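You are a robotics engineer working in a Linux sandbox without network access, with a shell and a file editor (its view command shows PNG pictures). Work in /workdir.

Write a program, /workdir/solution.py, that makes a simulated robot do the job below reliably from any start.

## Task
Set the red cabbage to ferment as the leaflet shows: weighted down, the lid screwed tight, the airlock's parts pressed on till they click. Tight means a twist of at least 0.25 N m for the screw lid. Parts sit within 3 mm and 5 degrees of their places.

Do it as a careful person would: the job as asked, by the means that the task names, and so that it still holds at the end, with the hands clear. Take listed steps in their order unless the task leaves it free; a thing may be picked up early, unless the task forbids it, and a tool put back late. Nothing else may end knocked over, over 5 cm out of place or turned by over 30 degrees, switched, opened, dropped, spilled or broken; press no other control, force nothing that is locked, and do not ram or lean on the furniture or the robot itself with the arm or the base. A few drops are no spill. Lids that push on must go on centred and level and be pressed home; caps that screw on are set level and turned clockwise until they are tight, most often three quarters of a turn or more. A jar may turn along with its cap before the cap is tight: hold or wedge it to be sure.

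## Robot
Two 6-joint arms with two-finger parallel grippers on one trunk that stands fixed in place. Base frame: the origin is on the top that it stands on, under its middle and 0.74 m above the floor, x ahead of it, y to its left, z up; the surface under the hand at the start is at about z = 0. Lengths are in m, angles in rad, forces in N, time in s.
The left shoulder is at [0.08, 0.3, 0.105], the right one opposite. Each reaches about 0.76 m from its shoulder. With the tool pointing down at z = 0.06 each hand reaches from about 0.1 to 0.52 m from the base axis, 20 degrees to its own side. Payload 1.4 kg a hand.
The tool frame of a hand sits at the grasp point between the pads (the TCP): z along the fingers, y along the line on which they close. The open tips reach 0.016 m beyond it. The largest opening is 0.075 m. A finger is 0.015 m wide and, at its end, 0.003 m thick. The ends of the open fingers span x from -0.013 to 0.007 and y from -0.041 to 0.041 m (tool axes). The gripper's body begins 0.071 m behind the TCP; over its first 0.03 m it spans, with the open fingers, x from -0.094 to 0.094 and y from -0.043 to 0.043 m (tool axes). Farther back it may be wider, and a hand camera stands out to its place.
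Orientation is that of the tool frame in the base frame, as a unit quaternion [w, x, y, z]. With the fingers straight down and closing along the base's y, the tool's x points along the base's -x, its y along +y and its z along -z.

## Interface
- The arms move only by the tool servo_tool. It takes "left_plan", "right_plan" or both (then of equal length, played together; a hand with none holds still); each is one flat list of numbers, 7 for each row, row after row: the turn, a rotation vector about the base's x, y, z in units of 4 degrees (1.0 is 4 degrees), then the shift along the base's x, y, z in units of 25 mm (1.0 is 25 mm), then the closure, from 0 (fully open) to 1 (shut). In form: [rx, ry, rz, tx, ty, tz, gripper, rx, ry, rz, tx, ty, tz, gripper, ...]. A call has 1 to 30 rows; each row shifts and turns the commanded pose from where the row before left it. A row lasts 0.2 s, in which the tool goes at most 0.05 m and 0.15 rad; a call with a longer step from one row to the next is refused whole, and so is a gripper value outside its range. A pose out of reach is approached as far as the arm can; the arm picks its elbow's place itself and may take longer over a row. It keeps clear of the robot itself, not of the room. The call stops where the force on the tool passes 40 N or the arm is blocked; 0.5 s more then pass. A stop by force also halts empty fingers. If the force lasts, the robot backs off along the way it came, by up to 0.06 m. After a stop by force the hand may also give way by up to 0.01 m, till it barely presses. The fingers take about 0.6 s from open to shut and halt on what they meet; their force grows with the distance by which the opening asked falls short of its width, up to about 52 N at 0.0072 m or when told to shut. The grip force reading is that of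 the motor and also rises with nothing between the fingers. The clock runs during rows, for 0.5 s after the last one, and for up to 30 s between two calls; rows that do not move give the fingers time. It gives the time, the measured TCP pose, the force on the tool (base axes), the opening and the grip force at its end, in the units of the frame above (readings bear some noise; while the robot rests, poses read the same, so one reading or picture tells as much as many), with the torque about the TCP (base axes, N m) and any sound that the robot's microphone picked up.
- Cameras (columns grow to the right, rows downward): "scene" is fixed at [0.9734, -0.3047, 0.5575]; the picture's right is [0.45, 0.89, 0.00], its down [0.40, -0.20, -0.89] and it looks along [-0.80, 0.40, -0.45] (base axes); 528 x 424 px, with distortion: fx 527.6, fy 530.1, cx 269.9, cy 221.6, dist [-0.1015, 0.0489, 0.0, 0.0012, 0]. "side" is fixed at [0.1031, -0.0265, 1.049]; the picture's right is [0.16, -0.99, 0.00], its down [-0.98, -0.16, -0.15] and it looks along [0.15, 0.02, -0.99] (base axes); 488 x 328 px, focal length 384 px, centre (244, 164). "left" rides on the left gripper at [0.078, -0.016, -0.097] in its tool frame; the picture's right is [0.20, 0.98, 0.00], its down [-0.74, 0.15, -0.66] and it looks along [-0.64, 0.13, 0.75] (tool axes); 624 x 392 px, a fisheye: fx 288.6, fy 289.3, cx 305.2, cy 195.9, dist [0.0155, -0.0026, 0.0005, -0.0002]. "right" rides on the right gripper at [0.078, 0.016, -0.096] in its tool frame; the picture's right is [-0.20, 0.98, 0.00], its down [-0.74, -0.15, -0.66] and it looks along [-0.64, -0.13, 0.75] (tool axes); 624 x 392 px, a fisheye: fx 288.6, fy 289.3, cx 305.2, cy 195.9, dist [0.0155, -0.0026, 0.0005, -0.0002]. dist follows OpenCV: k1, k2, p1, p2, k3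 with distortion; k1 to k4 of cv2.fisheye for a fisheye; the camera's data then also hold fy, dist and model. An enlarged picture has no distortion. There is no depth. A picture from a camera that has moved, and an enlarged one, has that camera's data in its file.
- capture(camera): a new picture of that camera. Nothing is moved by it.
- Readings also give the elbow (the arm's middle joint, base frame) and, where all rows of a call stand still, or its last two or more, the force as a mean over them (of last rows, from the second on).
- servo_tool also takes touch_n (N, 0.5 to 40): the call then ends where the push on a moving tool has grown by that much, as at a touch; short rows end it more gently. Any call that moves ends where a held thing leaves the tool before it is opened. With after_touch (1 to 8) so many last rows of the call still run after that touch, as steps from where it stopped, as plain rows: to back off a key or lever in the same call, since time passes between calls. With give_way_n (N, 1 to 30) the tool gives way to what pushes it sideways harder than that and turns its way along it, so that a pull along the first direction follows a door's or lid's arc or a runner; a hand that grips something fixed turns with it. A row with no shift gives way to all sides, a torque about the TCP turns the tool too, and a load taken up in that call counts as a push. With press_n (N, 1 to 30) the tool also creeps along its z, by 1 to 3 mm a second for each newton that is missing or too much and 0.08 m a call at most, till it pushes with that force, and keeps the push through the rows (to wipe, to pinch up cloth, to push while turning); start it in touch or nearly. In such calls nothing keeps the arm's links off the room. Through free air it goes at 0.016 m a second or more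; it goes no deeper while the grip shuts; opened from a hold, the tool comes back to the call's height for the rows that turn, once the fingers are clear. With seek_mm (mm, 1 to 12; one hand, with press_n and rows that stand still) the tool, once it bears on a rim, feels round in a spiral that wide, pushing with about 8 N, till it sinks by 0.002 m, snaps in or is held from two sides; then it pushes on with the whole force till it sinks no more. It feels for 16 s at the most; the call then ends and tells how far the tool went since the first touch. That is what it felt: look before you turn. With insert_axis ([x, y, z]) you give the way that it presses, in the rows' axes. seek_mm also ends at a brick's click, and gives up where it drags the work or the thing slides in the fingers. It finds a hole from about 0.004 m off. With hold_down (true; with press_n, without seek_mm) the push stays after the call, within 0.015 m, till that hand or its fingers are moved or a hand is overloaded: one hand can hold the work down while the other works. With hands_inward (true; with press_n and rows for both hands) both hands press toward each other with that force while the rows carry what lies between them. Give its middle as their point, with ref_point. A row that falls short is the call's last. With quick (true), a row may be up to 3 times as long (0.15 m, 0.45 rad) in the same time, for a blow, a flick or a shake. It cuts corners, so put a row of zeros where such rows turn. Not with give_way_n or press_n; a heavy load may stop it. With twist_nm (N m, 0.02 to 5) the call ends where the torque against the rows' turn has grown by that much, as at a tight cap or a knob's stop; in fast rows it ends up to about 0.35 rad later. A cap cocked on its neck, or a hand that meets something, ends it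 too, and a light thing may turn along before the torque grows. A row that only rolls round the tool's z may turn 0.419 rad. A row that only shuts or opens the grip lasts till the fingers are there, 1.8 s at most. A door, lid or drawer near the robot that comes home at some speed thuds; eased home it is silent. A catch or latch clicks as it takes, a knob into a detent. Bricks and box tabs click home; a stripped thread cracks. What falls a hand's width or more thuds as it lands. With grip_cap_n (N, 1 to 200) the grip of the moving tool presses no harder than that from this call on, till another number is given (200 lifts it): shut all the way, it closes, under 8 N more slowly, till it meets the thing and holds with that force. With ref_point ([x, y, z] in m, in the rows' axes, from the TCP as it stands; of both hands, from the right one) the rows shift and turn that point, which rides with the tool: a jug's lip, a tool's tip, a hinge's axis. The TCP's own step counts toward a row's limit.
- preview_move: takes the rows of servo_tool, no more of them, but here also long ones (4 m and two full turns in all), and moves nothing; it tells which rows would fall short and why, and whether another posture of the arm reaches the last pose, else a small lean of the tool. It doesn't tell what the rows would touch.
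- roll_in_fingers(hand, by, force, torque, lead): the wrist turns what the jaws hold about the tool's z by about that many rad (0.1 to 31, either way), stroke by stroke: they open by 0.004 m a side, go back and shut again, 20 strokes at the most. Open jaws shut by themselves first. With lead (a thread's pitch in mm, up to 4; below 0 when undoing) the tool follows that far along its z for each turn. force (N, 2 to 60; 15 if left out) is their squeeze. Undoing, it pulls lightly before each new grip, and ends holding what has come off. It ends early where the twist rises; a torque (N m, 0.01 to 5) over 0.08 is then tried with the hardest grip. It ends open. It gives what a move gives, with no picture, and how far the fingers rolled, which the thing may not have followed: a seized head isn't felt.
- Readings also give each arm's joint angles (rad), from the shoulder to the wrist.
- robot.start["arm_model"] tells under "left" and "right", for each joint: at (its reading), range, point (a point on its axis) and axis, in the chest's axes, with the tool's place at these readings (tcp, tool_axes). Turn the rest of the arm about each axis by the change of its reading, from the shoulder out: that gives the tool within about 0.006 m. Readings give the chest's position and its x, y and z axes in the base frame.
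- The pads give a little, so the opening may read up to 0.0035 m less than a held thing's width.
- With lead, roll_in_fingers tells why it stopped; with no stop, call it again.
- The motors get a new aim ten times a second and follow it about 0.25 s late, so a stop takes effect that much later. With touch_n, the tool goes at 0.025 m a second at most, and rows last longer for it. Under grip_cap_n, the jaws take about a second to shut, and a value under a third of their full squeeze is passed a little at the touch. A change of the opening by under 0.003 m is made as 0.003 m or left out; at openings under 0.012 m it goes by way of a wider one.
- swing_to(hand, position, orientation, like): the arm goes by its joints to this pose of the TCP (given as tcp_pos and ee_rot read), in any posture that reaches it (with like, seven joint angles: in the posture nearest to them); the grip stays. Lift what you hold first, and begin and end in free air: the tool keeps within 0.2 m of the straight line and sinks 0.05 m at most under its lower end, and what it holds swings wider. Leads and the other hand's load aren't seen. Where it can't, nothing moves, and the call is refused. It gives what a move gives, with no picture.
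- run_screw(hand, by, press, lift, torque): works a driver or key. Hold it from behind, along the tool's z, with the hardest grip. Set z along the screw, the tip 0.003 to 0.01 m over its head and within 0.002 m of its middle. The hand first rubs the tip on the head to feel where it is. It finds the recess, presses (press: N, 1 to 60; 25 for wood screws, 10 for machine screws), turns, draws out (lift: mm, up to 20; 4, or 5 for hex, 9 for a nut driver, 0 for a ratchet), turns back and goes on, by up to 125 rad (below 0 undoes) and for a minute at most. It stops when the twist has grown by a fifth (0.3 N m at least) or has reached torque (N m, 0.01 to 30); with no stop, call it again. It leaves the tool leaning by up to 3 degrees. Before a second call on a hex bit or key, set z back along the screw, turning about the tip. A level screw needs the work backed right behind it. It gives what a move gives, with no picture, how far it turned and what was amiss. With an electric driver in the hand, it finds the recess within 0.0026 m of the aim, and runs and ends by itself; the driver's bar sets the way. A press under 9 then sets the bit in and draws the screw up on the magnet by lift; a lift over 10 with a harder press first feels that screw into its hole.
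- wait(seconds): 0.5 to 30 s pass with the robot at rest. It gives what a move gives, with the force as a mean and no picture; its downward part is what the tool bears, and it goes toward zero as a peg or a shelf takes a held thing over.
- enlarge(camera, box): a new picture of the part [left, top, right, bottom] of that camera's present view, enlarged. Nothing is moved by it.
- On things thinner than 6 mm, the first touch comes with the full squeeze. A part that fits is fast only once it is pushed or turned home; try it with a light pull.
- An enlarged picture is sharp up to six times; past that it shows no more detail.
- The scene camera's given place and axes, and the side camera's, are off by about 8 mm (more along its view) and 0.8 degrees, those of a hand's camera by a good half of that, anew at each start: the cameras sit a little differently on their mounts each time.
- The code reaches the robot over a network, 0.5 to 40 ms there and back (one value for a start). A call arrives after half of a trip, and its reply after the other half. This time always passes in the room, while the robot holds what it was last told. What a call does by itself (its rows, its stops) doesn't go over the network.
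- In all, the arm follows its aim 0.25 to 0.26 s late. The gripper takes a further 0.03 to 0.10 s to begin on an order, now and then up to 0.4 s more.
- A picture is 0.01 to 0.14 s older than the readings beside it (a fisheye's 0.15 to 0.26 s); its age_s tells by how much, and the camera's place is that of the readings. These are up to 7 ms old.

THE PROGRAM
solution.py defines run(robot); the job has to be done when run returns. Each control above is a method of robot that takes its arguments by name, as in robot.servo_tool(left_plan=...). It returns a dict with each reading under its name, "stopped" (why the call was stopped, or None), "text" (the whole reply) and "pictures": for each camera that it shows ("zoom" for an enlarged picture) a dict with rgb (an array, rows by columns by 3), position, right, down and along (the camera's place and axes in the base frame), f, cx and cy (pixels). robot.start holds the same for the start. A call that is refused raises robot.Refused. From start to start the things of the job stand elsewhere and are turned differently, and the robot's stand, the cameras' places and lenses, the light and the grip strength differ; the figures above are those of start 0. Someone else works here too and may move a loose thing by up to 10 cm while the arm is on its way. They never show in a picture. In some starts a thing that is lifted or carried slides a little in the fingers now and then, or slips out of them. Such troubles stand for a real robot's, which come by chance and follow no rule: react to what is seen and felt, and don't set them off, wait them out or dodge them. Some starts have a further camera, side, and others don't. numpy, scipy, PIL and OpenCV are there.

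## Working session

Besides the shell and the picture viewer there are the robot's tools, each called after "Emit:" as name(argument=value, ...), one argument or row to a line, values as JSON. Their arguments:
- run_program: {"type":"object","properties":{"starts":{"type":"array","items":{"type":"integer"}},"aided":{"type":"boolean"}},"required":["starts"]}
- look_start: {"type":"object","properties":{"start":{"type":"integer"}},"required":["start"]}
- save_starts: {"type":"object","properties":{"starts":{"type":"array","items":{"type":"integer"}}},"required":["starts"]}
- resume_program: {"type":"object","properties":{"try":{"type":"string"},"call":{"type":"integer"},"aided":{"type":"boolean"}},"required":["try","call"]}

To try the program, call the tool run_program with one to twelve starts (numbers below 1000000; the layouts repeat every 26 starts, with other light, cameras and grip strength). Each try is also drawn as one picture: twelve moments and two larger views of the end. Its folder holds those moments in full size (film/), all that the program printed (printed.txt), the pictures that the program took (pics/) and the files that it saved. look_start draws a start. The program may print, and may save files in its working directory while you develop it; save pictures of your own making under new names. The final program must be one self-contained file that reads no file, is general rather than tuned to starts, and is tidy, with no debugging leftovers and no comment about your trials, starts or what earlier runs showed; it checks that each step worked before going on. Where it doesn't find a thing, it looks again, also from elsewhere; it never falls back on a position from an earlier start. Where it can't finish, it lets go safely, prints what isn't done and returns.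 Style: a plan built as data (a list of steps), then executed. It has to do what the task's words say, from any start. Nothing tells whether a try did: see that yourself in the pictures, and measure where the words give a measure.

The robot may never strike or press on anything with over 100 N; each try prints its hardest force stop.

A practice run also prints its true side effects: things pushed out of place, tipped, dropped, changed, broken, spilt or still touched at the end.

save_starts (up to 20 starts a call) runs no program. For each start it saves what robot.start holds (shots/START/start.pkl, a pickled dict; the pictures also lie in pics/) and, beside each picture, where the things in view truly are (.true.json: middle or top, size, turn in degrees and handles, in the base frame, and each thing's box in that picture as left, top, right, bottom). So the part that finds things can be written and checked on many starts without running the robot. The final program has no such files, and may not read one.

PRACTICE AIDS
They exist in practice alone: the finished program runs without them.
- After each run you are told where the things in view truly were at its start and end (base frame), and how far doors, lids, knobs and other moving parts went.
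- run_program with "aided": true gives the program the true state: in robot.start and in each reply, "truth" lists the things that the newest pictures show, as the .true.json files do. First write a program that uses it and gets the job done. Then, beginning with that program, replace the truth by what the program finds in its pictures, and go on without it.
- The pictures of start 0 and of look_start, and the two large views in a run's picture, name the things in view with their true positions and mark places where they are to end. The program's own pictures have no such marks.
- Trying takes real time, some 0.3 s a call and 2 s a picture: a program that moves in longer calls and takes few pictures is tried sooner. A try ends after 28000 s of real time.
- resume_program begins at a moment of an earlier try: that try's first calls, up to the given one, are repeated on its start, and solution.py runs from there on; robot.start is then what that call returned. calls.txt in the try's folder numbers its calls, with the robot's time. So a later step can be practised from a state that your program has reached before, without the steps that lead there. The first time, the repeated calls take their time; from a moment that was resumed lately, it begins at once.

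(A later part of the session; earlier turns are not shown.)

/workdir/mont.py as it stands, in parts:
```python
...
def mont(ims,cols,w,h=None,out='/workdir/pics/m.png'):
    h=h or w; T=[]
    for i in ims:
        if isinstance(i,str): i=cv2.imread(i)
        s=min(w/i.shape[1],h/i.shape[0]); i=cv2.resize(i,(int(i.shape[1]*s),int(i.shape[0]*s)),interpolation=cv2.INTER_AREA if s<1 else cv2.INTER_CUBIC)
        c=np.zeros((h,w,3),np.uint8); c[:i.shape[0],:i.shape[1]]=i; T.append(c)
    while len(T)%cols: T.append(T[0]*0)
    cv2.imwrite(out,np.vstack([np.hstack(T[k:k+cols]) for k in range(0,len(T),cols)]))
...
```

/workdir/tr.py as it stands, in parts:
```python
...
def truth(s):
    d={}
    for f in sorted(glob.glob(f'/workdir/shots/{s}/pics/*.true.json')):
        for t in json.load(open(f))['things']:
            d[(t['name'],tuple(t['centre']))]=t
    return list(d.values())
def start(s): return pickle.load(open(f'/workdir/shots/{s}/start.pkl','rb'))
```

```bash
cd /workdir && cat src/b_vision.py src/c_arm.py
```

```text
# ---------------------------------------------------------------- shapes and pictures

class Revolved:
    """A solid of revolution about its z axis."""

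    def __init__(self, kind):
        self.solid = np.array(kind.solid) * MM
        self.lines = [self.solid] + [np.array(line) * MM for line in kind.clear]
        self.radius, self.height = np.vstack(self.lines).max(axis=0)

    def edges(self, eye, spacing):
        """Points and tangents on its rims and on its outline as seen from eye."""
        rows = []
        bearing, away = np.arctan2(eye[1], eye[0]), np.hypot(eye[0], eye[1]) + 1e-9
        for line in self.lines:
            for r, z in np.unique(line[line[:, 0] > 0], axis=0):
                a = np.linspace(0, 2 * np.pi, int(np.clip(6.3 * r / spacing, 10, 400)), False)
                cos, sin = np.cos(a), np.sin(a)
                rows.append(np.c_[r * cos, r * sin, z + 0 * a, -sin, cos, 0 * a])
            for (r0, z0), (r1, z1) in zip(line, line[1:]):
                count = int(abs(z1 - z0) * away / np.linalg.norm(eye) / spacing)
                graze = (r0 + (r1 - r0) * (eye[2] - z0) / (z1 - z0)) / away if count else 1
                if abs(graze) < 1:
                    for a in bearing + np.arccos(graze) * np.array([-1, 1]):
                        out = np.array([np.cos(a), np.sin(a), 0])
                        rows.append(segment(r0 * out + z0 * UP, r1 * out + z1 * UP, count))
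        return np.hsplit(np.vstack(rows), 2)

    def hides(self, points, eye):
        x, y, z = points.T
        dx, dy, dz = unit(eye - points).T
        hidden = np.zeros(len(points), bool)
        for (r0, z0), (r1, z1) in zip(self.solid, self.solid[1:]):
            if z0 == z1:
                t = (z0 - z) / (dz + 1e-12)
                r = np.hypot(x + t * dx, y + t * dy)
                hidden |= (t > 0.6 * MM) & ((r - r0) * (r - r1) < 0)
                continue
            slope = (r1 - r0) / (z1 - z0)
            r, dr = r0 + slope * (z - z0), slope * dz
            a, b = dx * dx + dy * dy - dr * dr + 1e-12, x * dx + y * dy - r * dr
            square = b * b - a * (x * x + y * y - r * r)
            for t in (np.outer([-1, 1], np.sqrt(np.abs(square))) - b) / a:
                height = z + t * dz
                hidden |= (square > 0) & (t > 0.6 * MM) & ((height - z0) * (height - z1) < 0)
        return hidden


class Fingers:
    """The two fingers at some opening, in the tool's frame."""
    OUTLINE = MM * np.array([(6.8, 22.8, -59.5), (8.6, 20.9, -51), (8.2, 6.3, -15.2),
                             (7.8, 1.7, 12.1), (6.5, -0.5, 13), (-5, -0.9, 11.3),
                             (-43.8, 0.9, -33.5)])
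    SECTIONS = [[(x, y, z) for x in (back, 9.5) for y in (-1, thick)]
                for back, thick, z in ((-5, 3, 14), (-30, 7.5, -15), (-70, 27, -60))]
    HULLS = [ConvexHull(MM * np.array(a + b)).equations for a, b in zip(SECTIONS, SECTIONS[1:])]
    height = 0.0

    def __init__(self, opening):
        self.half = np.array([0, opening / 2, 0])

    def edges(self, eye, spacing):
        rows = []
        for side in (-1, 1):
            corners = (self.OUTLINE + self.half) * [1, side, 1]
            for a, b in zip(corners, corners[1:]):
                rows.append(segment(a, b, int(1.5 * np.linalg.norm(b - a) / spacing) + 2))
        return np.hsplit(np.vstack(rows), 2)

    def hides(self, points, eye):
        hidden = np.zeros(len(points), bool)
        for mirror in ([1, 1, 1], [1, -1, 1]):
            for planes in self.HULLS:
                outside = (points * mirror - self.half) @ planes[:, :3].T + planes[:, 3]
                rate = ((eye - points) * mirror) @ planes[:, :3].T + 1e-12
                enter = np.where(rate < 0, -outside / rate, 0).max(axis=1, initial=0)
                leave = np.where(rate > 0, -outside / rate, 1).min(axis=1, initial=1)
                hidden |= enter < leave
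        return hidden


def segment(a, b, count):
    share = (np.arange(count)[:, None] + 0.5) / count
    return np.c_[a + share * (b - a), np.tile(unit(b - a), (count, 1))]


@dataclass
class Match:
    """How a shape has to move to lie on a picture's edges."""
    twist: np.ndarray
    information: np.ndarray
    support: float = 0.0   # share of the outline that has an edge under it


class View:
    """An enlarged picture from a hand's camera. Poses are given in the camera's frame."""
    DIRECTIONS = 12
    FEWEST_POINTS = 25

    def __init__(self, picture):
        self.f = picture["f"]
        self.centre = np.array([picture["cx"], picture["cy"]]) - 0.5
        self.image = cv2.GaussianBlur(np.asarray(picture["rgb"], np.float32), (0, 0), 0.8)
        self.size = np.array(self.image.shape[1::-1])
        self.maps = {}

    def project(self, points):
        return self.centre + self.f * points[..., :2] / np.maximum(points[..., 2:], MM)

    def shows(self, points):
        pixels = self.project(points)
        return ((pixels > 4) & (pixels < self.size - 5)).all(axis=-1)

    def motion(self, points, pivot):
        """Pixels that each point moves per unit of twist about pivot."""
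        shift = np.zeros((len(points), 2, 3))
        shift[:, 0, 0] = shift[:, 1, 1] = 1
        shift[:, :, 2] = -points[:, :2] / points[:, 2:]
        shift *= self.f / points[:, 2, None, None]
        return np.concatenate([shift, np.cross((points - pivot)[:, None], shift)], axis=2)

    def outline(self, shape, pose, screens=(), spacing=5):
        """Visible edge points of a shape, with their normals in the picture."""
        distance = np.linalg.norm(pose.outer(shape.height * UP))
        points, tangents = shape.edges(pose.inverse().p, spacing * distance / self.f)
        points, tangents = pose.outer(points), tangents @ pose.R.T
        keep = np.flatnonzero(self.shows(points))
        for screen, place in [(shape, pose), *screens][isinstance(shape, Fingers):]:
            keep = keep[~screen.hides(place.inner(points[keep]), place.inverse().p)]
        points = points[keep]
        along = unit(self.project(points + 1e-4 * tangents[keep]) - self.project(points))
        return points, along[:, ::-1] * [-1, 1]

    @staticmethod
    def strength(gradient, brightness):
        return gradient ** 2 / (gradient ** 2 + (0.02 * (brightness + 40)) ** 2)

    def edges_across(self, pixels, normals, reach):
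        """Offsets and strengths of the edges met along each normal."""
        steps = np.arange(-reach - 2, reach + 3)
        lines = pixels[:, None] + steps[:, None] * normals[:, None]
        aside = normals[:, None, ::-1] * [1, -1]
        colour = np.mean([cv2.remap(self.image, np.float32(lines + k * aside), None,
                                    cv2.INTER_LINEAR, borderMode=cv2.BORDER_REPLICATE)
                          for k in (-2, 0, 2)], axis=0)
        slope = np.linalg.norm(colour[:, 2:] - colour[:, :-2], axis=2) / 2
        before, here, after = slope[:, :-2], slope[:, 1:-1], slope[:, 2:]
        peak = (here > before) & (here >= after)
        fine = peak * 0.5 * (before - after) / np.minimum(before - 2 * here + after, -1e-6)
        return steps[2:-2] + fine, peak * self.strength(here, colour[:, 2:-2].mean(axis=2))

    def edge_maps(self, slack):
        """Edge strength for each direction, widened by slack pixels."""
        if not self.maps:
            gx, gy = (cv2.Sobel(self.image, -1, k, 1 - k) / 8 for k in (1, 0))
            cos, sin = (gx * gx - gy * gy).sum(axis=2), 2 * (gx * gy).sum(axis=2)
            slope, angle = np.sqrt(np.hypot(cos, sin)), np.arctan2(sin, cos) / 2
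            y, x = np.indices(slope.shape, dtype=np.float32)
            edge = self.strength(slope, self.image.mean(axis=2))
            for k in (-1, 1):
                edge *= slope >= cv2.remap(slope, x + k * np.cos(angle), y + k * np.sin(angle), 1)
            self.maps[0] = [np.float32(edge * np.clip(6 * np.cos(2 * (angle - a)) - 4.5, 0, 1))
                            for a in np.linspace(0, np.pi, self.DIRECTIONS, False, dtype="f")]
        if slack not in self.maps:
            box = np.ones((2 * slack + 1,) * 2, np.uint8)
            wide = np.array([cv2.blur(cv2.dilate(m, box), (2 * slack - 1,) * 2)
                             for m in self.maps[0]])
            self.maps[slack] = wide - 0.5 * np.roll(wide, self.DIRECTIONS // 2, axis=0)
        return self.maps[slack]

    def rough_support(self, pixels, normals, slack):
        """Edge strength near each of several placings of one outline."""
        angle = np.arctan2(normals[:, 1], normals[:, 0])
        direction = np.round(angle * self.DIRECTIONS / np.pi).astype(int) % self.DIRECTIONS
        x, y = (np.clip(pixels[..., k] + 0.5, 0, self.size[k] - 1).astype(int) for k in (0, 1))
        return self.edge_maps(slack)[direction, y, x].mean(axis=-1)

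    def match(self, shape, pose, covariance, screens=()):
        """The likeliest twist about the shape's origin, given the twist's covariance."""
        points, normals = self.outline(shape, pose, screens)
        if len(points) < self.FEWEST_POINTS:
            return Match(np.zeros(6), np.zeros((6, 6)))
        some = slice(None, None, len(points) // 200 + 1)
        seeds = self.seeds(points[some], normals[some], pose.p, np.linalg.cholesky(covariance))
        prior = np.linalg.inv(covariance)
        return max((self.refine(shape, pose, prior, screens, seed) for seed in seeds),
                   key=lambda m: m.support - 0.004 * m.twist @ prior @ m.twist)

    def seeds(self, points, normals, pivot, root, slack=4):
        """A few distinct twists that roughly fit, from a random search that narrows down."""
        pixels = np.float32(self.project(points))
        motion = self.motion(points, pivot) @ root
        across = np.einsum("ni,nij->nj", normals, motion)
        power, modes = np.linalg.eigh(across.T @ across / len(points))
        scale = np.sqrt(np.maximum(power, 1e-9))
        motion = np.float32(motion @ modes).reshape(-1, 6)

        def score(z):
            placings = pixels + (np.float32(z) @ motion.T).reshape(*z.shape[:-1], -1, 2)
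            return self.rough_support(placings, normals, slack) - 0.003 * (z * z).sum(axis=-1)

        random = np.random.default_rng(0)
        z = random.normal(size=(int(np.clip(8 * power[-1], 300, 9000)), 6))
        z *= np.where(scale > 0.4 * scale[-1], 1.3, 0.8)
        scores = score(z)
        for keep, stride in ((80, 1.2), (50, 0.8), (40, 0.5), (30, 0.3)):
            jitter = random.normal(size=(keep, 30, 6)) * np.minimum(stride * slack / scale, 0.7)
            jitter[:, 0] = 0
            brood = z[np.argsort(-scores)[:keep], None] + jitter
            scores = score(brood)
            z, scores = brood[np.arange(keep), scores.argmax(axis=1)], scores.max(axis=1)
        chosen = [np.zeros(6)]
        for candidate in z[np.argsort(-scores)]:
            if all(np.linalg.norm((candidate - c) * scale) > 0.6 * slack for c in chosen):
                chosen.append(candidate)
        return [root @ modes @ c for c in chosen[:5]]

    def refine(self, shape, pose, prior, screens, twist):
        for width in (3, 2, 1.2, 0.8):
            moved = pose.moved(twist)
            points, normals = self.outline(shape, moved, screens)
            if len(points) < self.FEWEST_POINTS:
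                return Match(twist, np.zeros((6, 6)))
            offsets, strengths = self.edges_across(self.project(points), normals, int(3 * width + 2))
            rows = np.einsum("ni,nij->nj", normals, self.motion(points, moved.p))
            change = np.zeros(6)
            for _ in range(8):
                miss = offsets - (rows @ change)[:, None]
                pull = strengths * np.exp(-0.5 * (miss / width) ** 2)
                total = pull.sum(axis=1)
                aim = (pull * offsets).sum(axis=1) / (total + 1e-9)
                weight = 0.3 * total / (total + 0.25) / width ** 2
                information = rows.T @ (rows * weight[:, None])
                change = np.linalg.solve(information + prior,
                                         rows.T @ (weight * aim) - prior @ twist)
            twist = twist + change
        support = (strengths * np.exp(-0.5 * (miss / 1.2) ** 2)).max(axis=1).mean()
        return Match(twist, information, support)

    def has_hue(self, points, hue):
        x, y = np.moveaxis(np.clip(self.project(points), 0, self.size - 1).astype(int), -1, 0)
        hsv = cv2.cvtColor(self.image[y, x].reshape(-1, 1, 3) / 255, cv2.COLOR_RGB2HSV)[:, 0]
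        fits = ((hsv[:, 0] - hue[0]) % 360 < hue[1] - hue[0]) & (hsv[:, 1] > 0.2)
        return fits.reshape(x.shape)


# ---------------------------------------------------------------- an arm as its motors tell it

class Arm:
    JOINTS = [0, 1, 3, 4, 5, 6]
    LIMIT_MARGIN = 0.05
    ROWS_PER_CALL = 30

    def __init__(self, robot, name):
        self.robot, self.name = robot, name
        model, chest = robot.start["arm_model"][name], np.array(robot.start["chest position"])
        self.home = np.array(model["at"])[self.JOINTS]
        self.low, self.high = np.array(model["range"])[self.JOINTS].T
        self.points = np.array(model["point"])[self.JOINTS] + chest
        self.axes = unit(np.array(model["axis"])[self.JOINTS])
        tool_axes = Rotation.from_matrix(np.array(model["tool_axes"]).T).as_matrix()
        self.tool = Pose(chest + model["tcp"], tool_axes)
        self.foot = self.points[0] * [1, 1, 0]
        self.side = np.sign(self.foot[1])
        self.closure = 0.0
        self.note(robot.start)
        self.lens = robot.start["pictures"][name]
        self.mount = self.reading.inverse() @ camera_pose(self.lens)

    def note(self, reply):
        turn = Rotation.from_quat(np.roll(reply[self.name + "_ee_rot"], -1))
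        self.reading = Pose(reply[self.name + "_tcp_pos"], turn.as_matrix())
        self.joints = np.array(reply[self.name + "_joint angles"])[self.JOINTS]
        self.opening = reply[self.name + "_width"]
        self.force = np.array(reply[self.name + "_wrist_force"])
        self.torque = np.array(reply[self.name + "_torque"])

    def heading(self, point):
        return np.arctan2(point[1] - self.foot[1], point[0] - self.foot[0])

    def links(self, joints):
        """The frame at each joint, then the tool's."""
        frames, carried = [], Pose()
        for point, axis, change in zip(self.points, self.axes, joints - self.home):
            frames.append(Pose(carried.outer(point), carried.R))
            turn = rot(axis * change)
            carried = carried @ Pose(point - turn @ point, turn)
        return frames + [carried @ self.tool]

    def jacobian(self, links):
        axes = np.array([link.R @ axis for link, axis in zip(links, self.axes)])
        levers = links[-1].p - np.array([link.p for link in links[:-1]])
        return np.c_[np.cross(axes, levers), axes].T

    def solve(self, pose):
        """Joint angles for a pose, and how far they stay from their limits (below 0: no reach)."""
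        joints = self.home.copy()
        joints[0] = self.heading(pose.p) * self.axes[0, 2]
        for _ in range(25):
            links = self.links(joints)
            miss, J = links[-1].twist_to(pose), self.jacobian(links)
            if np.abs(miss).max() < 1e-5:
                room = np.minimum(joints - self.low, self.high - joints)
                return joints, room.min() - self.LIMIT_MARGIN
            change = np.linalg.solve(J.T @ J + 1e-6 * np.eye(6), J.T @ miss)
            joints = joints + change * min(1, 0.5 / np.abs(change).max())
        return joints, -1.0

    def within_limits(self, joints):
        return np.clip(joints, self.low + self.LIMIT_MARGIN, self.high - self.LIMIT_MARGIN)

    def error_modes(self, joints):
        """The tool's twist for one standard deviation of each way in which an arm is off."""
        links = self.links(joints)
        J, tool = self.jacobian(links), links[-1]
        masses = [(1, 1.4, (links[1].p + links[2].p) / 2), (2, 1.0, (links[2].p + links[3].p) / 2),
                  (3, 0.45, links[4].p), (5, 1.0, tool.outer([-0.044, 0, -0.11]))]
        load = [sum(9.8 * mass * np.cross(UP, place - links[j].p) @ J[3:, j]
                    for last, mass, place in masses if last >= j) for j in range(6)]
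        modes = [J * [0.015, 0.015, 0.015, 0.04, 0.04, 0.04],
                 J * load * [0, 0.002, 0.002, 0.008, 0.015, 0.01]]
        for link, shift in zip(links, (3, 1, 1, 1, 1, 1, 6)):
            modes.append(transfer(tool.p - link.p, link.R) * ([shift * MM] * 3 + [0.003] * 3))
        return np.hstack(modes)

    def spheres(self, tool, opening):
        """The hand as spheres (x, y, z, radius); the camera comes last."""
        finger = [(5, 1, 10, 3), (-3, 1, 9, 3), (4, 2, -2, 4), (-12, 2, -2, 4), (4, 3, -15, 5),
                  (-22, 3, -15, 5), (2, 7, -32, 8), (-17, 7, -32, 8), (-35, 7, -32, 8),
                  (-2, 12, -55, 14), (-28, 12, -55, 14), (-54, 12, -55, 14), (-80, 12, -58, 14)]
        half = MM * np.array(finger + [(-15, 30, -78, 20), (-45, 30, -78, 20), (-75, 30, -78, 20)])
        half[:len(finger), 1] += opening / 2
        camera = self.mount.outer([0, 0, -14 * MM])
        middle = np.array([(-0.044, 0, -0.11, 0.035), (-0.044, 0, -0.16, 0.04),
                           (*(camera + [-0.04, 0, -0.008]), 0.012), (*camera, 0.016)])
        spheres = np.vstack([half, half * [1, -1, 1, 1], middle])
        return np.c_[tool.outer(spheres[:, :3]), spheres[:, 3]]

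    def play(self, poses, rest=0, **options):
        """Runs through poses (as the motors read them), a row for each."""
        rows, last = [], self.reading
        for pose in poses:
            twist = last.twist_to(pose)
            rows.append([*twist[3:] / (4 * DEG), *twist[:3] / (25 * MM), self.closure])
            last = pose
        rows += [[0] * 6 + [self.closure]] * rest
        for first in range(0, len(rows), self.ROWS_PER_CALL):
            plan = np.ravel(rows[first:first + self.ROWS_PER_CALL]).astype(float).tolist()
            reply = self.robot.servo_tool(**{self.name + "_plan": plan}, **options)
            self.note(reply)
            if reply["stopped"] or "out of reach" in reply["text"]:
                break
        return reply

    def set_opening(self, opening, rest=1, **options):
        self.closure = float(np.clip(1 - opening / FULL_OPENING, 0, 1))
        return self.play([], rest, **options)

    def photograph(self, rays):
        """An enlarged picture of the directions given in the camera's frame."""
        lens = self.lens
        aside = np.hypot(rays[:, :1], rays[:, 1:2]) + 1e-9
        off_axis = np.arctan2(aside, rays[:, 2:])
        if lens.get("model") != "fisheye":
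            off_axis = np.tan(np.minimum(off_axis, 1.3))
        pixels = [lens["cx"], lens["cy"]] + lens["f"] * off_axis * rays[:, :2] / aside
        size = np.array(lens["rgb"].shape[1::-1])
        low, high = np.clip([pixels.min(axis=0), pixels.max(axis=0)], 0, size)
        half = np.clip((high - low) / 2, 50, 175)
        middle = np.clip((low + high) / 2, half, size - half)
        box = [int(v) for v in np.r_[middle - half, middle + half]]
        picture = self.robot.enlarge(camera=self.name, box=box)["pictures"]["zoom"]
        self.reading = camera_pose(picture) @ self.mount.inverse()
        return View(picture)
```

```bash
cd /workdir && cat src/d_world.py dev/t1.py dev/lib0.py tr.py
```

```text
# ---------------------------------------------------------------- where things truly are

class Part:
    def __init__(self, name):
        self.name = name
        self.kind = KINDS[name.split()[0]]
        self.shape = Revolved(self.kind)
        self.pose = None      # in the holder's tool frame while held; None until found
        self.holder = None
        self.fitted = name == "jar"   # it belongs to the assembly


class World:
    """A Kalman filter over the arms' errors, the cameras' mounts and the parts' poses."""
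    PLAY = spread(0.8 * MM, 0.8 * MM, 0.25 * DEG, 0.25 * DEG)
    LEAST_SUPPORT = 0.33

    def __init__(self, arms):
        self.arms = arms
        self.parts = {name: Part(name) for name in ["jar"] + [step.part for step in PLAN]}
        blocks = {name: np.zeros(6) for name in self.parts}
        for arm in arms:
            blocks[arm.name, "errors"] = np.ones(arm.error_modes(arm.joints).shape[1])
            blocks[arm.name, "mount"] = np.diag(spread(4.5 * MM, 5 * MM, 0.4 * DEG, 0.4 * DEG))
            blocks[arm.name, "play"] = np.diag(self.PLAY)
        ends = np.cumsum([len(block) for block in blocks.values()])
        self.at = {key: slice(end - len(blocks[key]), end) for key, end in zip(blocks, ends)}
        self.covariance = np.diag(np.concatenate(list(blocks.values())))
        self.state = np.zeros(ends[-1])
        self.last_joints = {arm.name: arm.joints for arm in arms}

    def error(self, arm, joints):
        modelled = arm.error_modes(joints) @ self.state[self.at[arm.name, "errors"]]
        return modelled + self.memory(arm, joints) * self.state[self.at[arm.name, "play"]]

    def memory(self, arm, joints):
        """How much of the play that was last seen still holds in another posture."""
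        return np.exp(-np.linalg.norm(joints - self.last_joints[arm.name]) / 0.8)

    def tool(self, arm):
        return arm.reading.moved(self.error(arm, arm.joints))

    def camera(self, arm):
        return self.tool(arm) @ arm.mount.moved(self.state[self.at[arm.name, "mount"]], np.zeros(3))

    def reading_for(self, arm, tool):
        """What the motors have to read for the tool to be truly there."""
        reading = tool
        for _ in range(2):
            reading = tool.moved(-self.error(arm, arm.solve(reading)[0]))
        return reading

    def pose(self, part):
        return self.tool(part.holder) @ part.pose if part.holder else part.pose

    def known(self):
        return [part for part in self.parts.values() if part.pose is not None]

    def assembly(self):
        return [part for part in self.known() if part.fitted]

    def put(self, part, pose, covariance, holder=None, base=None):
        """Starts a part's estimate anew; on a base it shares that base's uncertainty."""
        part.pose, part.holder = pose, holder
        own, P = self.at[part.name], self.covariance
        P[own] = P[self.at[base.name]] if base else 0
        P[:, own] = P[:, self.at[base.name]] if base else 0
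        P[own, own] += covariance

    def loosen(self, parts, covariance):
        """The parts may have moved together."""
        for a in parts:
            for b in parts:
                self.covariance[self.at[a.name], self.at[b.name]] += covariance

    def photograph(self, arm, points):
        for each in self.arms:
            kept, play = self.memory(each, each.joints), self.at[each.name, "play"]
            self.state[play] *= kept
            self.covariance[play] *= kept
            self.covariance[:, play] *= kept
            self.covariance[play, play] += (1 - kept ** 2) * self.PLAY
            self.last_joints[each.name] = each.joints
        return arm.photograph(self.camera(arm).inner(points))

    def tool_rows(self, arm, pivot):
        rows = np.zeros((6, len(self.state)))
        lever = transfer(pivot - arm.reading.p)
        rows[:, self.at[arm.name, "errors"]] = lever @ arm.error_modes(arm.joints)
        rows[:, self.at[arm.name, "play"]] = lever
        return rows

    def screens(self, arm, but):
        """All that may hide a part from the arm's camera, in that camera's frame."""
        things = [(part.shape, self.pose(part)) for part in self.known() if part is not but]
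        things += [(Fingers(each.opening), self.tool(each)) for each in self.arms]
        back = self.camera(arm).inverse()
        return [(shape, back @ pose) for shape, pose in things if back.outer(pose.p)[2] > 0]

    def compare(self, arm, view, part):
        """Fits a part in a view. Gives the match and what ties it to the filter's state."""
        pose, camera, tool = self.pose(part), self.camera(arm), self.tool(arm)
        rows = -self.tool_rows(arm, pose.p)
        rows[:, self.at[arm.name, "mount"]] = -transfer(pose.p - tool.p, tool.R)
        rows[:, self.at[part.name]] = np.eye(6)
        if part.holder:
            rows += self.tool_rows(part.holder, pose.p)
            rows[:, self.at[part.name]] = transfer(np.zeros(3), self.tool(part.holder).R)
        rows = transfer(np.zeros(3), camera.R.T) @ rows
        seen = camera.inverse() @ pose
        bias = spread(0.2 * MM, 0.2 * MM, *[0.15 * MM / part.shape.radius + 0.1 * DEG] * 2)
        bias[:3, :3] += np.outer(seen.p, seen.p) * (0.12 * MM / part.shape.radius) ** 2
        doubt = rows @ self.covariance @ rows.T + bias
        return view.match(part.shape, seen, doubt, self.screens(arm, part)), rows, doubt

    def absorb(self, match, rows, doubt):
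        link = self.covariance @ rows.T
        self.state += link @ np.linalg.solve(doubt, match.twist)
        gain = match.information @ np.linalg.inv(np.eye(6) + doubt @ match.information)
        self.covariance -= link @ ((gain + gain.T) / 2) @ link.T
        for part in self.parts.values():
            if part.pose is not None:
                part.pose = part.pose.moved(self.state[self.at[part.name]])
            self.state[self.at[part.name]] = 0

    def convincing(self, match, doubt):
        surprise = match.twist @ np.linalg.solve(doubt, match.twist)
        return match.support > self.LEAST_SUPPORT and surprise < 25

    def observe(self, arm, view, part):
        match, rows, doubt = self.compare(arm, view, part)
        if self.convincing(match, doubt):
            self.absorb(match, rows, doubt)
            return True
        return False

    def observe_fingers(self, arm, view):
        """Learns how the camera sits on its mount from where it sees its own fingers."""
        seen = self.camera(arm).inverse() @ self.tool(arm)
        rows = np.zeros((6, len(self.state)))
        rows[:, self.at[arm.name, "mount"]] = -transfer(np.zeros(3), seen.R)
        doubt = rows @ self.covariance @ rows.T + spread(0.2 * MM, 0.3 * MM, 0.2 * DEG, 0.2 * DEG)
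        match = view.match(Fingers(arm.opening), seen, doubt)
        if match.support > 0.55:
            self.absorb(match, rows, doubt)
            return True
        return False

    def candidates(self, arm, view, part, posture):
        """Places in the view where the part may rest in this posture, the likeliest first."""
        tile, pitch = 40 * MM, 2.5 * MM
        back, shape = self.camera(arm).inverse(), part.shape
        fingers = [(Fingers(arm.opening), back @ self.tool(arm))]
        ticks = np.arange(-tile / 2, tile / 2, pitch)
        shifts = np.array([(x, y, 0) for x in ticks for y in ticks])
        inside = interior(shape)
        found = []
        for x in np.arange(0.06, 0.62, tile):
            for y in np.arange(-0.44, 0.45, tile):
                pose = posture + [x, y, 0]
                seen = back @ pose
                if not view.shows(seen.outer(shape.height / 2 * UP)):
                    continue
                moves = (shifts @ back.R.T)[:, None]
                fit = self.is_free(part, pose.outer(shape.height / 2 * UP) + shifts)
                if part.kind.hue:
                    fit &= view.has_hue(seen.outer(inside) + moves, part.kind.hue).mean(axis=1) > 0.4
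                if not fit.any():
                    continue
                points, normals = view.outline(shape, seen, fingers)
                if len(points) >= view.FEWEST_POINTS:
                    scores = view.rough_support(view.project(points + moves[fit]), normals, 2)
                    found.append((scores.max(), pose + shifts[fit][scores.argmax()]))
        return sorted(found, key=lambda item: -item[0])

    def is_free(self, part, places):
        free = np.ones(len(places), bool)
        for other in self.known():
            if other is not part and not other.holder:
                gap = np.linalg.norm((places - other.pose.p)[:, :2], axis=1)
                free &= gap > 0.8 * max(other.shape.radius, part.shape.radius)
        return free

    def discover(self, arm, view, part):
        """Looks for a part all over a view."""
        posture = Pose((BOARD_TOP + part.kind.rest * MM) * UP)
        doubt_at_rest = spread(3 * MM, 0.4 * MM)
        trials = []
        for _, pose in self.candidates(arm, view, part, posture)[:3]:
            self.put(part, pose, doubt_at_rest)
            trials.append((self.compare(arm, view, part)[0].support, pose))
        support, pose = max(trials, key=lambda trial: trial[0], default=(0, None))
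        if support > 0.45:
            self.put(part, pose, spread(20 * MM, 0.4 * MM))
            if self.observe(arm, view, part):
                return True
        part.pose = None
        return False


def interior(shape):
    """Points that lie well inside a shape's solid."""
    ring = (shape.solid[:, 0].min() + shape.solid[:, 0].max()) / 2
    return np.array([(ring * np.cos(a), ring * np.sin(a), share * shape.solid[:, 1].max())
                     for a in np.arange(8) * np.pi / 4 for share in (0.7, 0.9)])


def surround(pose, radius, low, high):
    """Points around a stretch of a pose's z axis."""
    return pose.outer([(radius * np.cos(a), radius * np.sin(a), z)
                       for a in np.arange(12) * np.pi / 6 for z in (low, high)])


import sys,pickle,time; sys.path[:0]=['/workdir','/workdir/dev']
exec(''.join(open(f'/workdir/src/{n}.py').read() for n in ('a_head','b_vision','c_arm','d_world')))
np.set_printoptions(precision=1,suppress=True,linewidth=200)
from vis0 import NAMES
class Rb: pass
for run in ('007_start13','007_start5'):
    S,L=pickle.load(open(f'runs/{run}/log.pkl','rb')); rb=Rb(); rb.start=S
    A={h:Arm(rb,h) for h in ('left','right')}; W=World(list(A.values()))
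    T=[(NAMES[t['name']],np.array([*t['centre'][:2],t['foot_top_z'][0]])) for t in S['truth'] if t['name'] in NAMES]
    oc=W.compare; log=[]
    def cmp(a,v,p): r=oc(a,v,p); log.append('%s %.2f'%(p.name,r[0].support)); return r
    W.compare=cmp
    for i in (3,1,4,37,35,38,6,7,22,23,60,61):
        l=L[i];a=A[l['hand']];a.joints=l['q'];a.opening=l['width']; t=time.time()
        rb.enlarge=lambda **k:{'pictures':{'zoom':l}}
        v=W.photograph(a,np.zeros((1,3))); f=W.observe_fingers(a,v); log.clear()
        for p in sorted(W.parts.values(),key=lambda p:(p.pose is None,not p.kind.hue,p.name=='jar')):
            if p.pose is None: W.discover(a,v,p)
            else: W.observe(a,v,p)
        print(i,f,'%.1fs'%(time.time()-t),' '.join(x for x in log if '0.00' not in x))
        if i in (38,61): print('  ',[(p.name,min(((p.pose.p-x)*1e3 for n,x in T if p.name.startswith(n)),key=np.linalg.norm).round(1).tolist()) for p in W.known()])
import numpy as np, cv2, pickle, time
from scipy.spatial.transform import Rotation
UP = np.array([0., 0., 1.])
def rot(v): return cv2.Rodrigues(np.asarray(v, float))[0]
def rotvec(R): return Rotation.from_matrix(R).as_rotvec()
def attitude(az, tilt): return rot([0, 0, az]) @ rot([0, -tilt, 0]) @ np.diag([-1., 1., -1.])
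class Arm:
    def __init__(s, robot, name):
        s.robot, s.name = robot, name
        m = robot.start['arm_model'][name]; k = [0, 1, 3, 4, 5, 6]; chest = np.array(robot.start['chest position'])
        s.at = np.array(m['at'])[k]; s.range = np.array(m['range'])[k]; s.points = np.array(m['point'])[k] + chest
        s.axes = np.array(m['axis'])[k]; s.axes /= np.linalg.norm(s.axes, axis=1)[:, None]
        s.p0 = np.array(m['tcp']) + chest; s.R0 = Rotation.from_matrix(np.array(m['tool_axes']).T).as_matrix()
        s.read(robot.start); s.cp, s.cR = s.p.copy(), s.R.copy(); s.grip = 0.
    def read(s, r):
        n = s.name
        s.p = np.array(r[n + '_tcp_pos']); s.R = Rotation.from_quat(np.roll(r[n + '_ee_rot'], -1)).as_matrix()
        s.q = np.delete(r[n + '_joint angles'], 2); s.width = r[n + '_width']; s.last = r
    def fk(s, q):
        R = np.eye(3); t = np.zeros(3); P = []; A = []
        for i in range(6):
            P.append(R @ s.points[i] + t); A.append(R @ s.axes[i])
            r = rot(s.axes[i] * (q[i] - s.at[i])); t = t + R @ (s.points[i] - r @ s.points[i]); R = R @ r
        p = R @ s.p0 + t
        return p, R @ s.R0, np.c_[np.cross(A, p - np.array(P)), A].T
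    def ik(s, p, R, q=None):
        q = (s.at if q is None else q).copy()
        for _ in range(40):
            a, B, J = s.fk(q); e = np.r_[p - a, rotvec(R @ B.T)]
            if np.abs(e).max() < 1e-6: break
            d = np.linalg.solve(J.T @ J + 1e-6 * np.eye(6), J.T @ e); q += d * min(1, 0.4 / np.abs(d).max())
        return q
    def az(s, p): return np.arctan2(p[1] - s.points[0][1], p[0] - s.points[0][0])
    def rows(s, p, R):
        q0 = s.ik(s.cp, s.cR, s.q); q1 = s.ik(p, R, q0)
        qq = np.clip(q1, s.range[:, 0] + 0.03, s.range[:, 1] - 0.03)
        if np.abs(qq - q1).max() > 0.01: print('LIMIT', s.name, p, q1.round(2))
        q1 = qq
        n = int(max(np.linalg.norm(p - s.cp) / 0.03, np.abs(q1 - q0).max() / 0.1, np.linalg.norm(rotvec(R @ s.cR.T)) / 0.1)) + 1
        out = []
        for i in range(1, n + 1):
            a, B, _ = s.fk(q0 + (q1 - q0) * i / n)
            out += [*(rotvec(B @ s.cR.T) / np.radians(4)), *((a - s.cp) / 0.025), s.grip]; s.cp, s.cR = a, B
        return out
    def go(s, *poses, rest=3, **k):
        out = []
        for p, R in poses: out += s.rows(np.array(p, float), R)
        out += [0, 0, 0, 0, 0, 0, s.grip] * rest
        for i in range(0, len(out), 210):
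            r = s.robot.servo_tool(**{s.name + '_plan': [float(x) for x in out[i:i + 210]]}, **k); s.read(r)
            x = [l for l in r['text'].split('\n') if not l.startswith(('left_', 'right_', 'chest', 'clock', 'left joints', 'right joints'))]
            if r['stopped'] or x: print('STOP', r['stopped'], x)
        return r
def pix(c, X):
    d = np.atleast_2d(X) - c['position']; x, y, z = d @ c['right'], d @ c['down'], d @ c['along']
    r = np.hypot(x, y) + 1e-12
    if c.get('model') == 'fisheye':
        t = np.arctan2(r, z); k = c['dist']; t = t * (1 + k[0] * t**2 + k[1] * t**4)
    else: t = r / z
    return np.c_[c['cx'] + c['f'] * t * x / r, c['cy'] + c.get('fy', c['f']) * t * y / r]
LOG = []
def shot(arm, box, tag, cam=None):
    r = arm.robot.enlarge(camera=cam or arm.name, box=[int(b) for b in box]); p = dict(r['pictures']['zoom'])
    p.update(tag=tag, hand=arm.name, cam=cam or arm.name, p=arm.p, R=arm.R, q=arm.q, width=arm.width, truth=r.get('truth')); LOG.append(p); return p
def camnow(arm):
    S = arm.robot.start; c = dict(S['pictures'][arm.name]); n = arm.name
    R0 = Rotation.from_quat(np.roll(S[n + '_ee_rot'], -1)).as_matrix(); D = arm.R @ R0.T
    c['position'] = arm.p + D @ (c['position'] - S[n + '_tcp_pos'])
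    for k in ('right', 'down', 'along'): c[k] = D @ c[k]
    return c
def shot_at(arm, X, rad, tag, cam=None):
    c = camnow(arm) if cam is None else arm.robot.start['pictures'][cam]
    u, v = pix(c, X)[0]; h = c['f'] * rad / np.linalg.norm(X - c['position'])
    H, W = c['rgb'].shape[:2]; h = min(h, H / 2); u = np.clip(u, h, W - h); v = np.clip(v, h, H - h)
    return shot(arm, [u - h, v - h, u + h, v + h], tag, cam)
def dump(robot): pickle.dump((robot.start, LOG), open('log.pkl', 'wb'))
import json,glob,pickle,numpy as np
def truth(s):
    d={}
    for f in sorted(glob.glob(f'/workdir/shots/{s}/pics/*.true.json')):
        for t in json.load(open(f))['things']:
            d[(t['name'],tuple(t['centre']))]=t
    return list(d.values())
def start(s): return pickle.load(open(f'/workdir/shots/{s}/start.pkl','rb'))
```

View /workdir/start0/pics/000_scene.png

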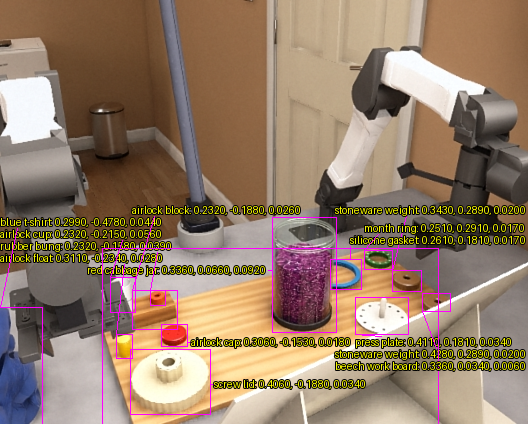

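```bash
cd /workdir && cat dev/m1.py && ls pics runs/007_start13 runs/007_start13/film && python3 -c "
import tr,json
for t in tr.truth(0): print(json.dumps(t))
S=tr.start(0); print(S.keys()); print(S['text'][:1500]); print(S['arm_model']['left'])
"
```

```text
def run(robot):
    T = {}
    for t in robot.start['truth']: T.setdefault(t['name'], np.array(t['centre']))
    L, R = Arm(robot, 'left'), Arm(robot, 'right')
    rad = np.radians
    WIDE = [140, 0, 480, 240]
    try:
        for A, sg, names in ((L, 1, ['press plate', 'stoneware weight', 'month ring', 'silicone gasket']), (R, -1, ['screw lid', 'airlock cap', 'airlock float', 'rubber bung', 'airlock cup'])):
            for p, az, tilt in (((0.26, .24, .16), 0, 0), ((0.26, .24, .16), -40, 0), ((0.3, .28, .15), -80, 0), ((0.26, .28, .22), -45, 20), ((0.22, .28, .22), -45, 35), ((0.26, .22, .15), 30, 0)):
                A.go(((p[0], p[1] * sg, p[2]), attitude(rad(az * sg), rad(tilt))))
                shot(A, WIDE, 'wide')
            for n in names:
                X = T[n]
                for tilt in (0, 25):
                    az = rad(10 if sg > 0 else 90 if 'cup' in n else 10)
                    up = 0.035 if sg > 0 else 0.06
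                    A.go(([A.cp[0], A.cp[1], .13], A.cR), ([X[0], X[1], .13], attitude(az, rad(tilt))), (X + [0, 0, up], attitude(az, rad(tilt))))
                    shot(A, WIDE, 'wide')
                    shot_at(A, X, 0.065 if n in ('press plate', 'silicone gasket', 'screw lid') else 0.04, n)
            J = T['red cabbage jar']; az = A.az(J)
            A.go(([A.cp[0], A.cp[1], .22], attitude(A.az(A.cp), rad(30))))
            for z, tilt in ((0.22, 25), (0.205, 25), (0.26, 38)):
                A.go(([J[0], J[1], z], attitude(az, rad(tilt))))
                shot(A, [100, 0, 520, 260], 'wide')
                shot_at(A, J + [0, 0, 0.07], 0.07, 'jar')
            for g in (0, 0.5, 1):
                A.grip = g; A.go(rest=5)
                shot(A, [170, 100, 440, 340], 'fingers')
                shot_at(A, A.p + [0, 0, 0.03], 0.08, 'fingers', 'scene')
            A.grip = 0
            if sg < 0:
                for az in (-20, 25, 70, 110, -70):
                    A.go(((0.3, -0.15, 0.2), attitude(A.az(A.cp), rad(20))) if az == -20 else (A.cp, A.cR), ((0.28, -0.2, 0.15), attitude(rad(az), 0)))
                    shot_at(A, A.p + [0, 0, 0.1], 0.17, 'body', 'scene')
                    shot_at(A, A.p + [0, 0, 0.02], 0.06, 'body', 'scene')
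                    shot(A, WIDE, 'wide')
            A.go(((0.28, 0.3 * sg, 0.22), attitude(0, rad(25))))
    finally:
        dump(robot)
pics:
m.png
m1.png
m5.png

runs/007_start13:
calls.txt
film
film.png
log.pkl
pics
printed.txt
solution.py

runs/007_start13/film:
00_0s.png
01_17s.png
02_31s.png
03_45s.png
04_57s.png
05_69s.png
06_86s.png
07_98s.png
08_112s.png
09_126s.png
10_142s.png
11_154s.png
{"name": "red cabbage jar", "centre": [0.336, 0.066, 0.092], "size": [0.104, 0.104, 0.16], "yaw": -90.0, "tilt": 0, "foot_top_z": [0.012, 0.172], "box": [200, 99, 243, 152]}
{"name": "press plate", "centre": [0.411, 0.181, 0.034], "size": [0.089, 0.089, 0.043], "yaw": -90.0, "tilt": 0, "foot_top_z": [0.012, 0.055], "box": [172, 87, 204, 118]}
{"name": "stoneware weight", "centre": [0.428, 0.289, 0.02], "size": [0.052, 0.052, 0.015], "yaw": -90.0, "tilt": 0, "foot_top_z": [0.012, 0.027], "box": [142, 82, 161, 100]}
{"name": "stoneware weight", "centre": [0.343, 0.289, 0.02], "size": [0.052, 0.052, 0.015], "yaw": -90.0, "tilt": 0, "foot_top_z": [0.012, 0.027], "box": [136, 109, 155, 129]}
{"name": "silicone gasket", "centre": [0.261, 0.181, 0.017], "size": [0.099, 0.099, 0.01], "yaw": -90.0, "tilt": 0, "foot_top_z": [0.012, 0.022], "box": [160, 136, 197, 172]}
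{"name": "month ring", "centre": [0.251, 0.291, 0.017], "size": [0.056, 0.056, 0.01], "yaw": -90.0, "tilt": 0, "foot_top_z": [0.012, 0.022], "box": [128, 141, 149, 161]}
{"name": "airlock float", "centre": [0.311, -0.234, 0.028], "size": [0.021, 0.021, 0.031], "yaw": -90.0, "tilt": 0, "foot_top_z": [0.012, 0.043], "box": [326, 154, 336, 163]}
{"name": "screw lid", "centre": [0.406, -0.188, 0.034], "size": [0.111, 0.111, 0.044], "yaw": -90.0, "tilt": 0, "foot_top_z": [0.012, 0.056], "box": [298, 103, 339, 143]}
{"name": "rubber bung", "centre": [0.232, -0.158, 0.039], "size": [0.026, 0.026, 0.026], "yaw": -90.0, "tilt": 0, "foot_top_z": [0.026, 0.052], "box": [296, 177, 306, 187]}
{"name": "airlock cup", "centre": [0.232, -0.215, 0.056], "size": [0.034, 0.034, 0.073], "yaw": -90.0, "tilt": 0, "foot_top_z": [0.019, 0.092], "box": [315, 177, 332, 192]}
{"name": "airlock cap", "centre": [0.306, -0.153, 0.018], "size": [0.041, 0.041, 0.012], "yaw": -90.0, "tilt": 0, "foot_top_z": [0.012, 0.024], "box": [293, 149, 309, 164]}
{"name": "blue t-shirt", "centre": [0.299, -0.478, 0.044], "corners": [[0.228, -0.569, 0.003], [0.447, -0.543, 0.007], [0.4, -0.394, 0.002], [0.224, -0.415, 0.061]], "top_z": 0.144, "own_corners": [[0.308, -0.572, 0.003], [0.281, -0.468, 0.002], [0.428, -0.559, 0.012], [0.24, -0.547, 0.001]], "lies_open": 0.12, "neck": [0.332, -0.368, 0.005], "box": [378, 129, 465, 215]}
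{"name": "airlock block", "centre": [0.232, -0.188, 0.026], "size": [0.11, 0.048, 0.028], "yaw": -90.0, "tilt": 0, "foot_top_z": [0.012, 0.04], "box": [289, 172, 333, 197]}
{"name": "beech work board", "centre": [0.336, 0.034, 0.006], "size": [0.58, 0.27, 0.012], "yaw": -90.0, "tilt": 0, "foot_top_z": [0.0, 0.012], "box": [124, 75, 344, 200]}
{"name": "folded blue t-shirt", "centre": [0.617, -0.461, 0.009], "size": [0.286, 0.372, 0.02], "yaw": -1.0, "tilt": 0, "foot_top_z": [-0.004, 0.022], "box": [366, 20, 484, 124]}
{"name": "folded blue t-shirt", "centre": [0.622, -0.478, 0.029], "size": [0.286, 0.372, 0.02], "yaw": 1.0, "tilt": 0, "foot_top_z": [0.02, 0.039], "box": [368, 13, 488, 118]}
dict_keys(['stopped', 'text', 'clock', 'left_tcp_pos', 'left_ee_rot', 'left_wrist_force', 'left_torque', 'left_width', 'left_finger_force', 'left_joint angles', 'left_elbow', 'right_tcp_pos', 'right_ee_rot', 'right_wrist_force', 'right_torque', 'right_width', 'right_finger_force', 'right_joint angles', 'right_elbow', 'chest position', 'chest axes', 'pictures', 'arm_model'])
clock: 0.0
left_tcp_pos: [0.3991, 0.2968, 0.1209]
left_ee_rot: [0.004, -0.004, 1.0, -0.004]
left_wrist_force: [-0.6, -0.1, -0.4]
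left_torque: [-0.03, -0.01, 0.02]
left_width: 0.0751
left_finger_force: 0.0
left_joint angles: [0.003, 0.429, 0.0, 1.318, 1.389, 1.562, 0.012]
left_elbow: [0.1902, 0.2988, 0.3451]
right_tcp_pos: [0.3991, -0.2969, 0.1308]
right_ee_rot: [0.003, 0.004, 1.0, 0.004]
right_wrist_force: [-0.4, -0.3, 0.3]
right_torque: [-0.01, -0.01, -0.02]
right_width: 0.0751
right_finger_force: 0.0
right_joint angles: [0.003, 0.433, 0.0, 1.272, 1.431, 1.564, 0.014]
right_elbow: [0.1911, -0.299, 0.345]
chest position: [-0.0001, -0.0001, 0.105]
chest axes: [[1.0, 0.0, 0.0], [0.0, 1.0, 0.0], [0.0, 0.0, 1.0]]
{'at': [0.00384, 0.42865, 0.0, 1.31755, 1.38911, 1.56172, 0.01222], 'range': [[-2.58309, 3.01942], [-1.53589, 2.05949], [0.0, 0.0], [0.03491, 3.05433], [-1.53589, 1.53589], [0.03491, 3.10669], [-2.05949, 2.05949]], 'point': [[0.06, 0.3, -0.0409], [0.08, 0.2999, 0.0], [0.08, 0.2999, 0.0], [0.1897, 0.2995, 0.2402], [0.4414, 0.2985, 0.2565], [0.4814, 0.2984, 0.1828], [0.4421, 0.2982, 0.1472]], 'axis': [[0.0, 0.0, -1.0], [0.0039, 1.0, 0.0], [0.0, 0.0, 0.0], [0.0039, 1.0, 0.0], [0.0039, 1.0, 0.0], [1.0, -0.0039, 0.0064], [-0.0063, 0.0091, 0.9999]], 'slides': [False, False, False, False, False, False, False], 'tcp': [0.399, 0.2966, 0.0159], 'tool_axes': [[-0.9999, -0.0083, -0.0063], [-0.0083, 0.9999, -0.0092], [0.0063, -0.0091, -0.9999]]}
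```

```bash
cd /workdir && cat mont.py && python3 -c "
import pickle,cv2
from mont import mont
S,L=pickle.load(open('runs/007_start13/log.pkl','rb'))
for i,l in enumerate(L): print(i,l['hand'][0],l['cam'][0],l['tag'],l['p'].round(2),end=' | ')
mont([L[i]['rgb'][...,::-1] for i in (0,1,3,4,22,23,34,35,37,38,54,58)],4,480,360)
"
```

```text
import cv2,numpy as np,sys
def mont(ims,cols,w,h=None,out='/workdir/pics/m.png'):
    h=h or w; T=[]
    for i in ims:
        if isinstance(i,str): i=cv2.imread(i)
        s=min(w/i.shape[1],h/i.shape[0]); i=cv2.resize(i,(int(i.shape[1]*s),int(i.shape[0]*s)),interpolation=cv2.INTER_AREA if s<1 else cv2.INTER_CUBIC)
        c=np.zeros((h,w,3),np.uint8); c[:i.shape[0],:i.shape[1]]=i; T.append(c)
    while len(T)%cols: T.append(T[0]*0)
    cv2.imwrite(out,np.vstack([np.hstack(T[k:k+cols]) for k in range(0,len(T),cols)]))
if __name__=='__main__':
    w=sys.argv[2].split('x'); mont(sys.argv[3:],int(sys.argv[1]),*map(int,w))
0 l l wide [0.26 0.24 0.16] | 1 l l wide [0.26 0.24 0.16] | 2 l l wide [0.3  0.28 0.15] | 3 l l wide [0.26 0.28 0.22] | 4 l l wide [0.22 0.28 0.22] | 5 l l wide [0.26 0.22 0.15] | 6 l l wide [0.39 0.21 0.07] | 7 l l press plate [0.39 0.21 0.07] | 8 l l wide [0.39 0.21 0.07] | 9 l l press plate [0.39 0.21 0.07] | 10 l l wide [0.4  0.32 0.06] | 11 l l stoneware weight [0.4  0.32 0.06] | 12 l l wide [0.4  0.31 0.05] | 13 l l stoneware weight [0.4  0.31 0.05] | 14 l l wide [0.23 0.3  0.05] | 15 l l month ring [0.23 0.3  0.05] | 16 l l wide [0.23 0.3  0.08] | 17 l l month ring [0.23 0.3  0.08] | 18 l l wide [0.25 0.2  0.08] | 19 l l silicone gasket [0.25 0.2  0.08] | 20 l l wide [0.25 0.2  0.08] | 21 l l silicone gasket [0.25 0.2  0.08] | 22 l l wide [0.33 0.09 0.25] | 23 l l jar [0.33 0.09 0.25] | 24 l l wide [0.33 0.09 0.23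] | 25 l l jar [0.33 0.09 0.23] | 26 l l wide [0.33 0.09 0.28] | 27 l l jar [0.33 0.09 0.28] | 28 l l fingers [0.33 0.09 0.28] | 29 l s fingers [0.33 0.09 0.28] | 30 l l fingers [0.33 0.09 0.29] | 31 l s fingers [0.33 0.09 0.29] | 32 l l fingers [0.33 0.09 0.29] | 33 l s fingers [0.33 0.09 0.29] | 34 r r wide [ 0.26 -0.24  0.16] | 35 r r wide [ 0.26 -0.24  0.16] | 36 r r wide [ 0.3  -0.28  0.15] | 37 r r wide [ 0.26 -0.28  0.22] | 38 r r wide [ 0.22 -0.28  0.22] | 39 r r wide [ 0.26 -0.22  0.15] | 40 r r wide [ 0.42 -0.16  0.09] | 41 r r screw lid [ 0.42 -0.16  0.09] | 42 r r wide [ 0.42 -0.16  0.1 ] | 43 r r screw lid [ 0.42 -0.16  0.1 ] | 44 r r wide [ 0.32 -0.14  0.08] | 45 r r airlock cap [ 0.32 -0.14  0.08] | 46 r r wide [ 0.32 -0.14  0.08] | 47 r r airlock cap [ 0.32 -0.14  0.08] | 48 r r wide [ 0.33 -0.22  0.09] | 49 r r airlock float [ 0.33 -0.22  0.09] | 50 r r wide [ 0.33 -0.22  0.09] | 51 r r airlock float [ 0.33 -0.22  0.09] | 52 r r wide [ 0.25 -0.15  0.1 ] | 53 r r rubber bung [ 0.25 -0.15  0.1 ] | 54 r r wide [ 0.25 -0.15  0.1 ] | 55 r r rubber bung [ 0.25 -0.15  0.1 ] | 56 r r wide [ 0.25 -0.21  0.12] | 57 r r airlock cup [ 0.25 -0.21  0.12] | 58 r r wide [ 0.25 -0.2   0.12] | 59 r r airlock cup [ 0.25 -0.2   0.12] | 60 r r wide [0.33 0.08 0.21] | 61 r r jar [0.33 0.08 0.21] | 62 r r wide [0.34 0.09 0.2 ] | 63 r r jar [0.34 0.09 0.2 ] | 64 r r wide [0.33 0.08 0.26] | 65 r r jar [0.33 0.08 0.26] | 66 r r fingers [0.33 0.08 0.26] | 67 r s fingers [0.33 0.08 0.26] | 68 r r fingers [0.33 0.08 0.26] | 69 r s fingers [0.33 0.08 0.26] | 70 r r fingers [0.33 0.08 0.26] | 71 r s fingers [0.33 0.08 0.26] | 72 r s body [ 0.28 -0.2   0.15] | 73 r s body [ 0.28 -0.2   0.15] | 74 r r wide [ 0.28 -0.2   0.15] | 75 r s body [ 0.28 -0.2   0.15] | 76 r s body [ 0.28 -0.2   0.15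] | 77 r r wide [ 0.28 -0.2   0.15] | 78 r s body [ 0.28 -0.2   0.15] | 79 r s body [ 0.28 -0.2   0.15] | 80 r r wide [ 0.28 -0.2   0.15] | 81 r s body [ 0.28 -0.2   0.15] | 82 r s body [ 0.28 -0.2   0.15] | 83 r r wide [ 0.28 -0.2   0.15] | 84 r s body [ 0.28 -0.2   0.15] | 85 r s body [ 0.28 -0.2   0.15] | 86 r r wide [ 0.28 -0.2   0.15] | 
```

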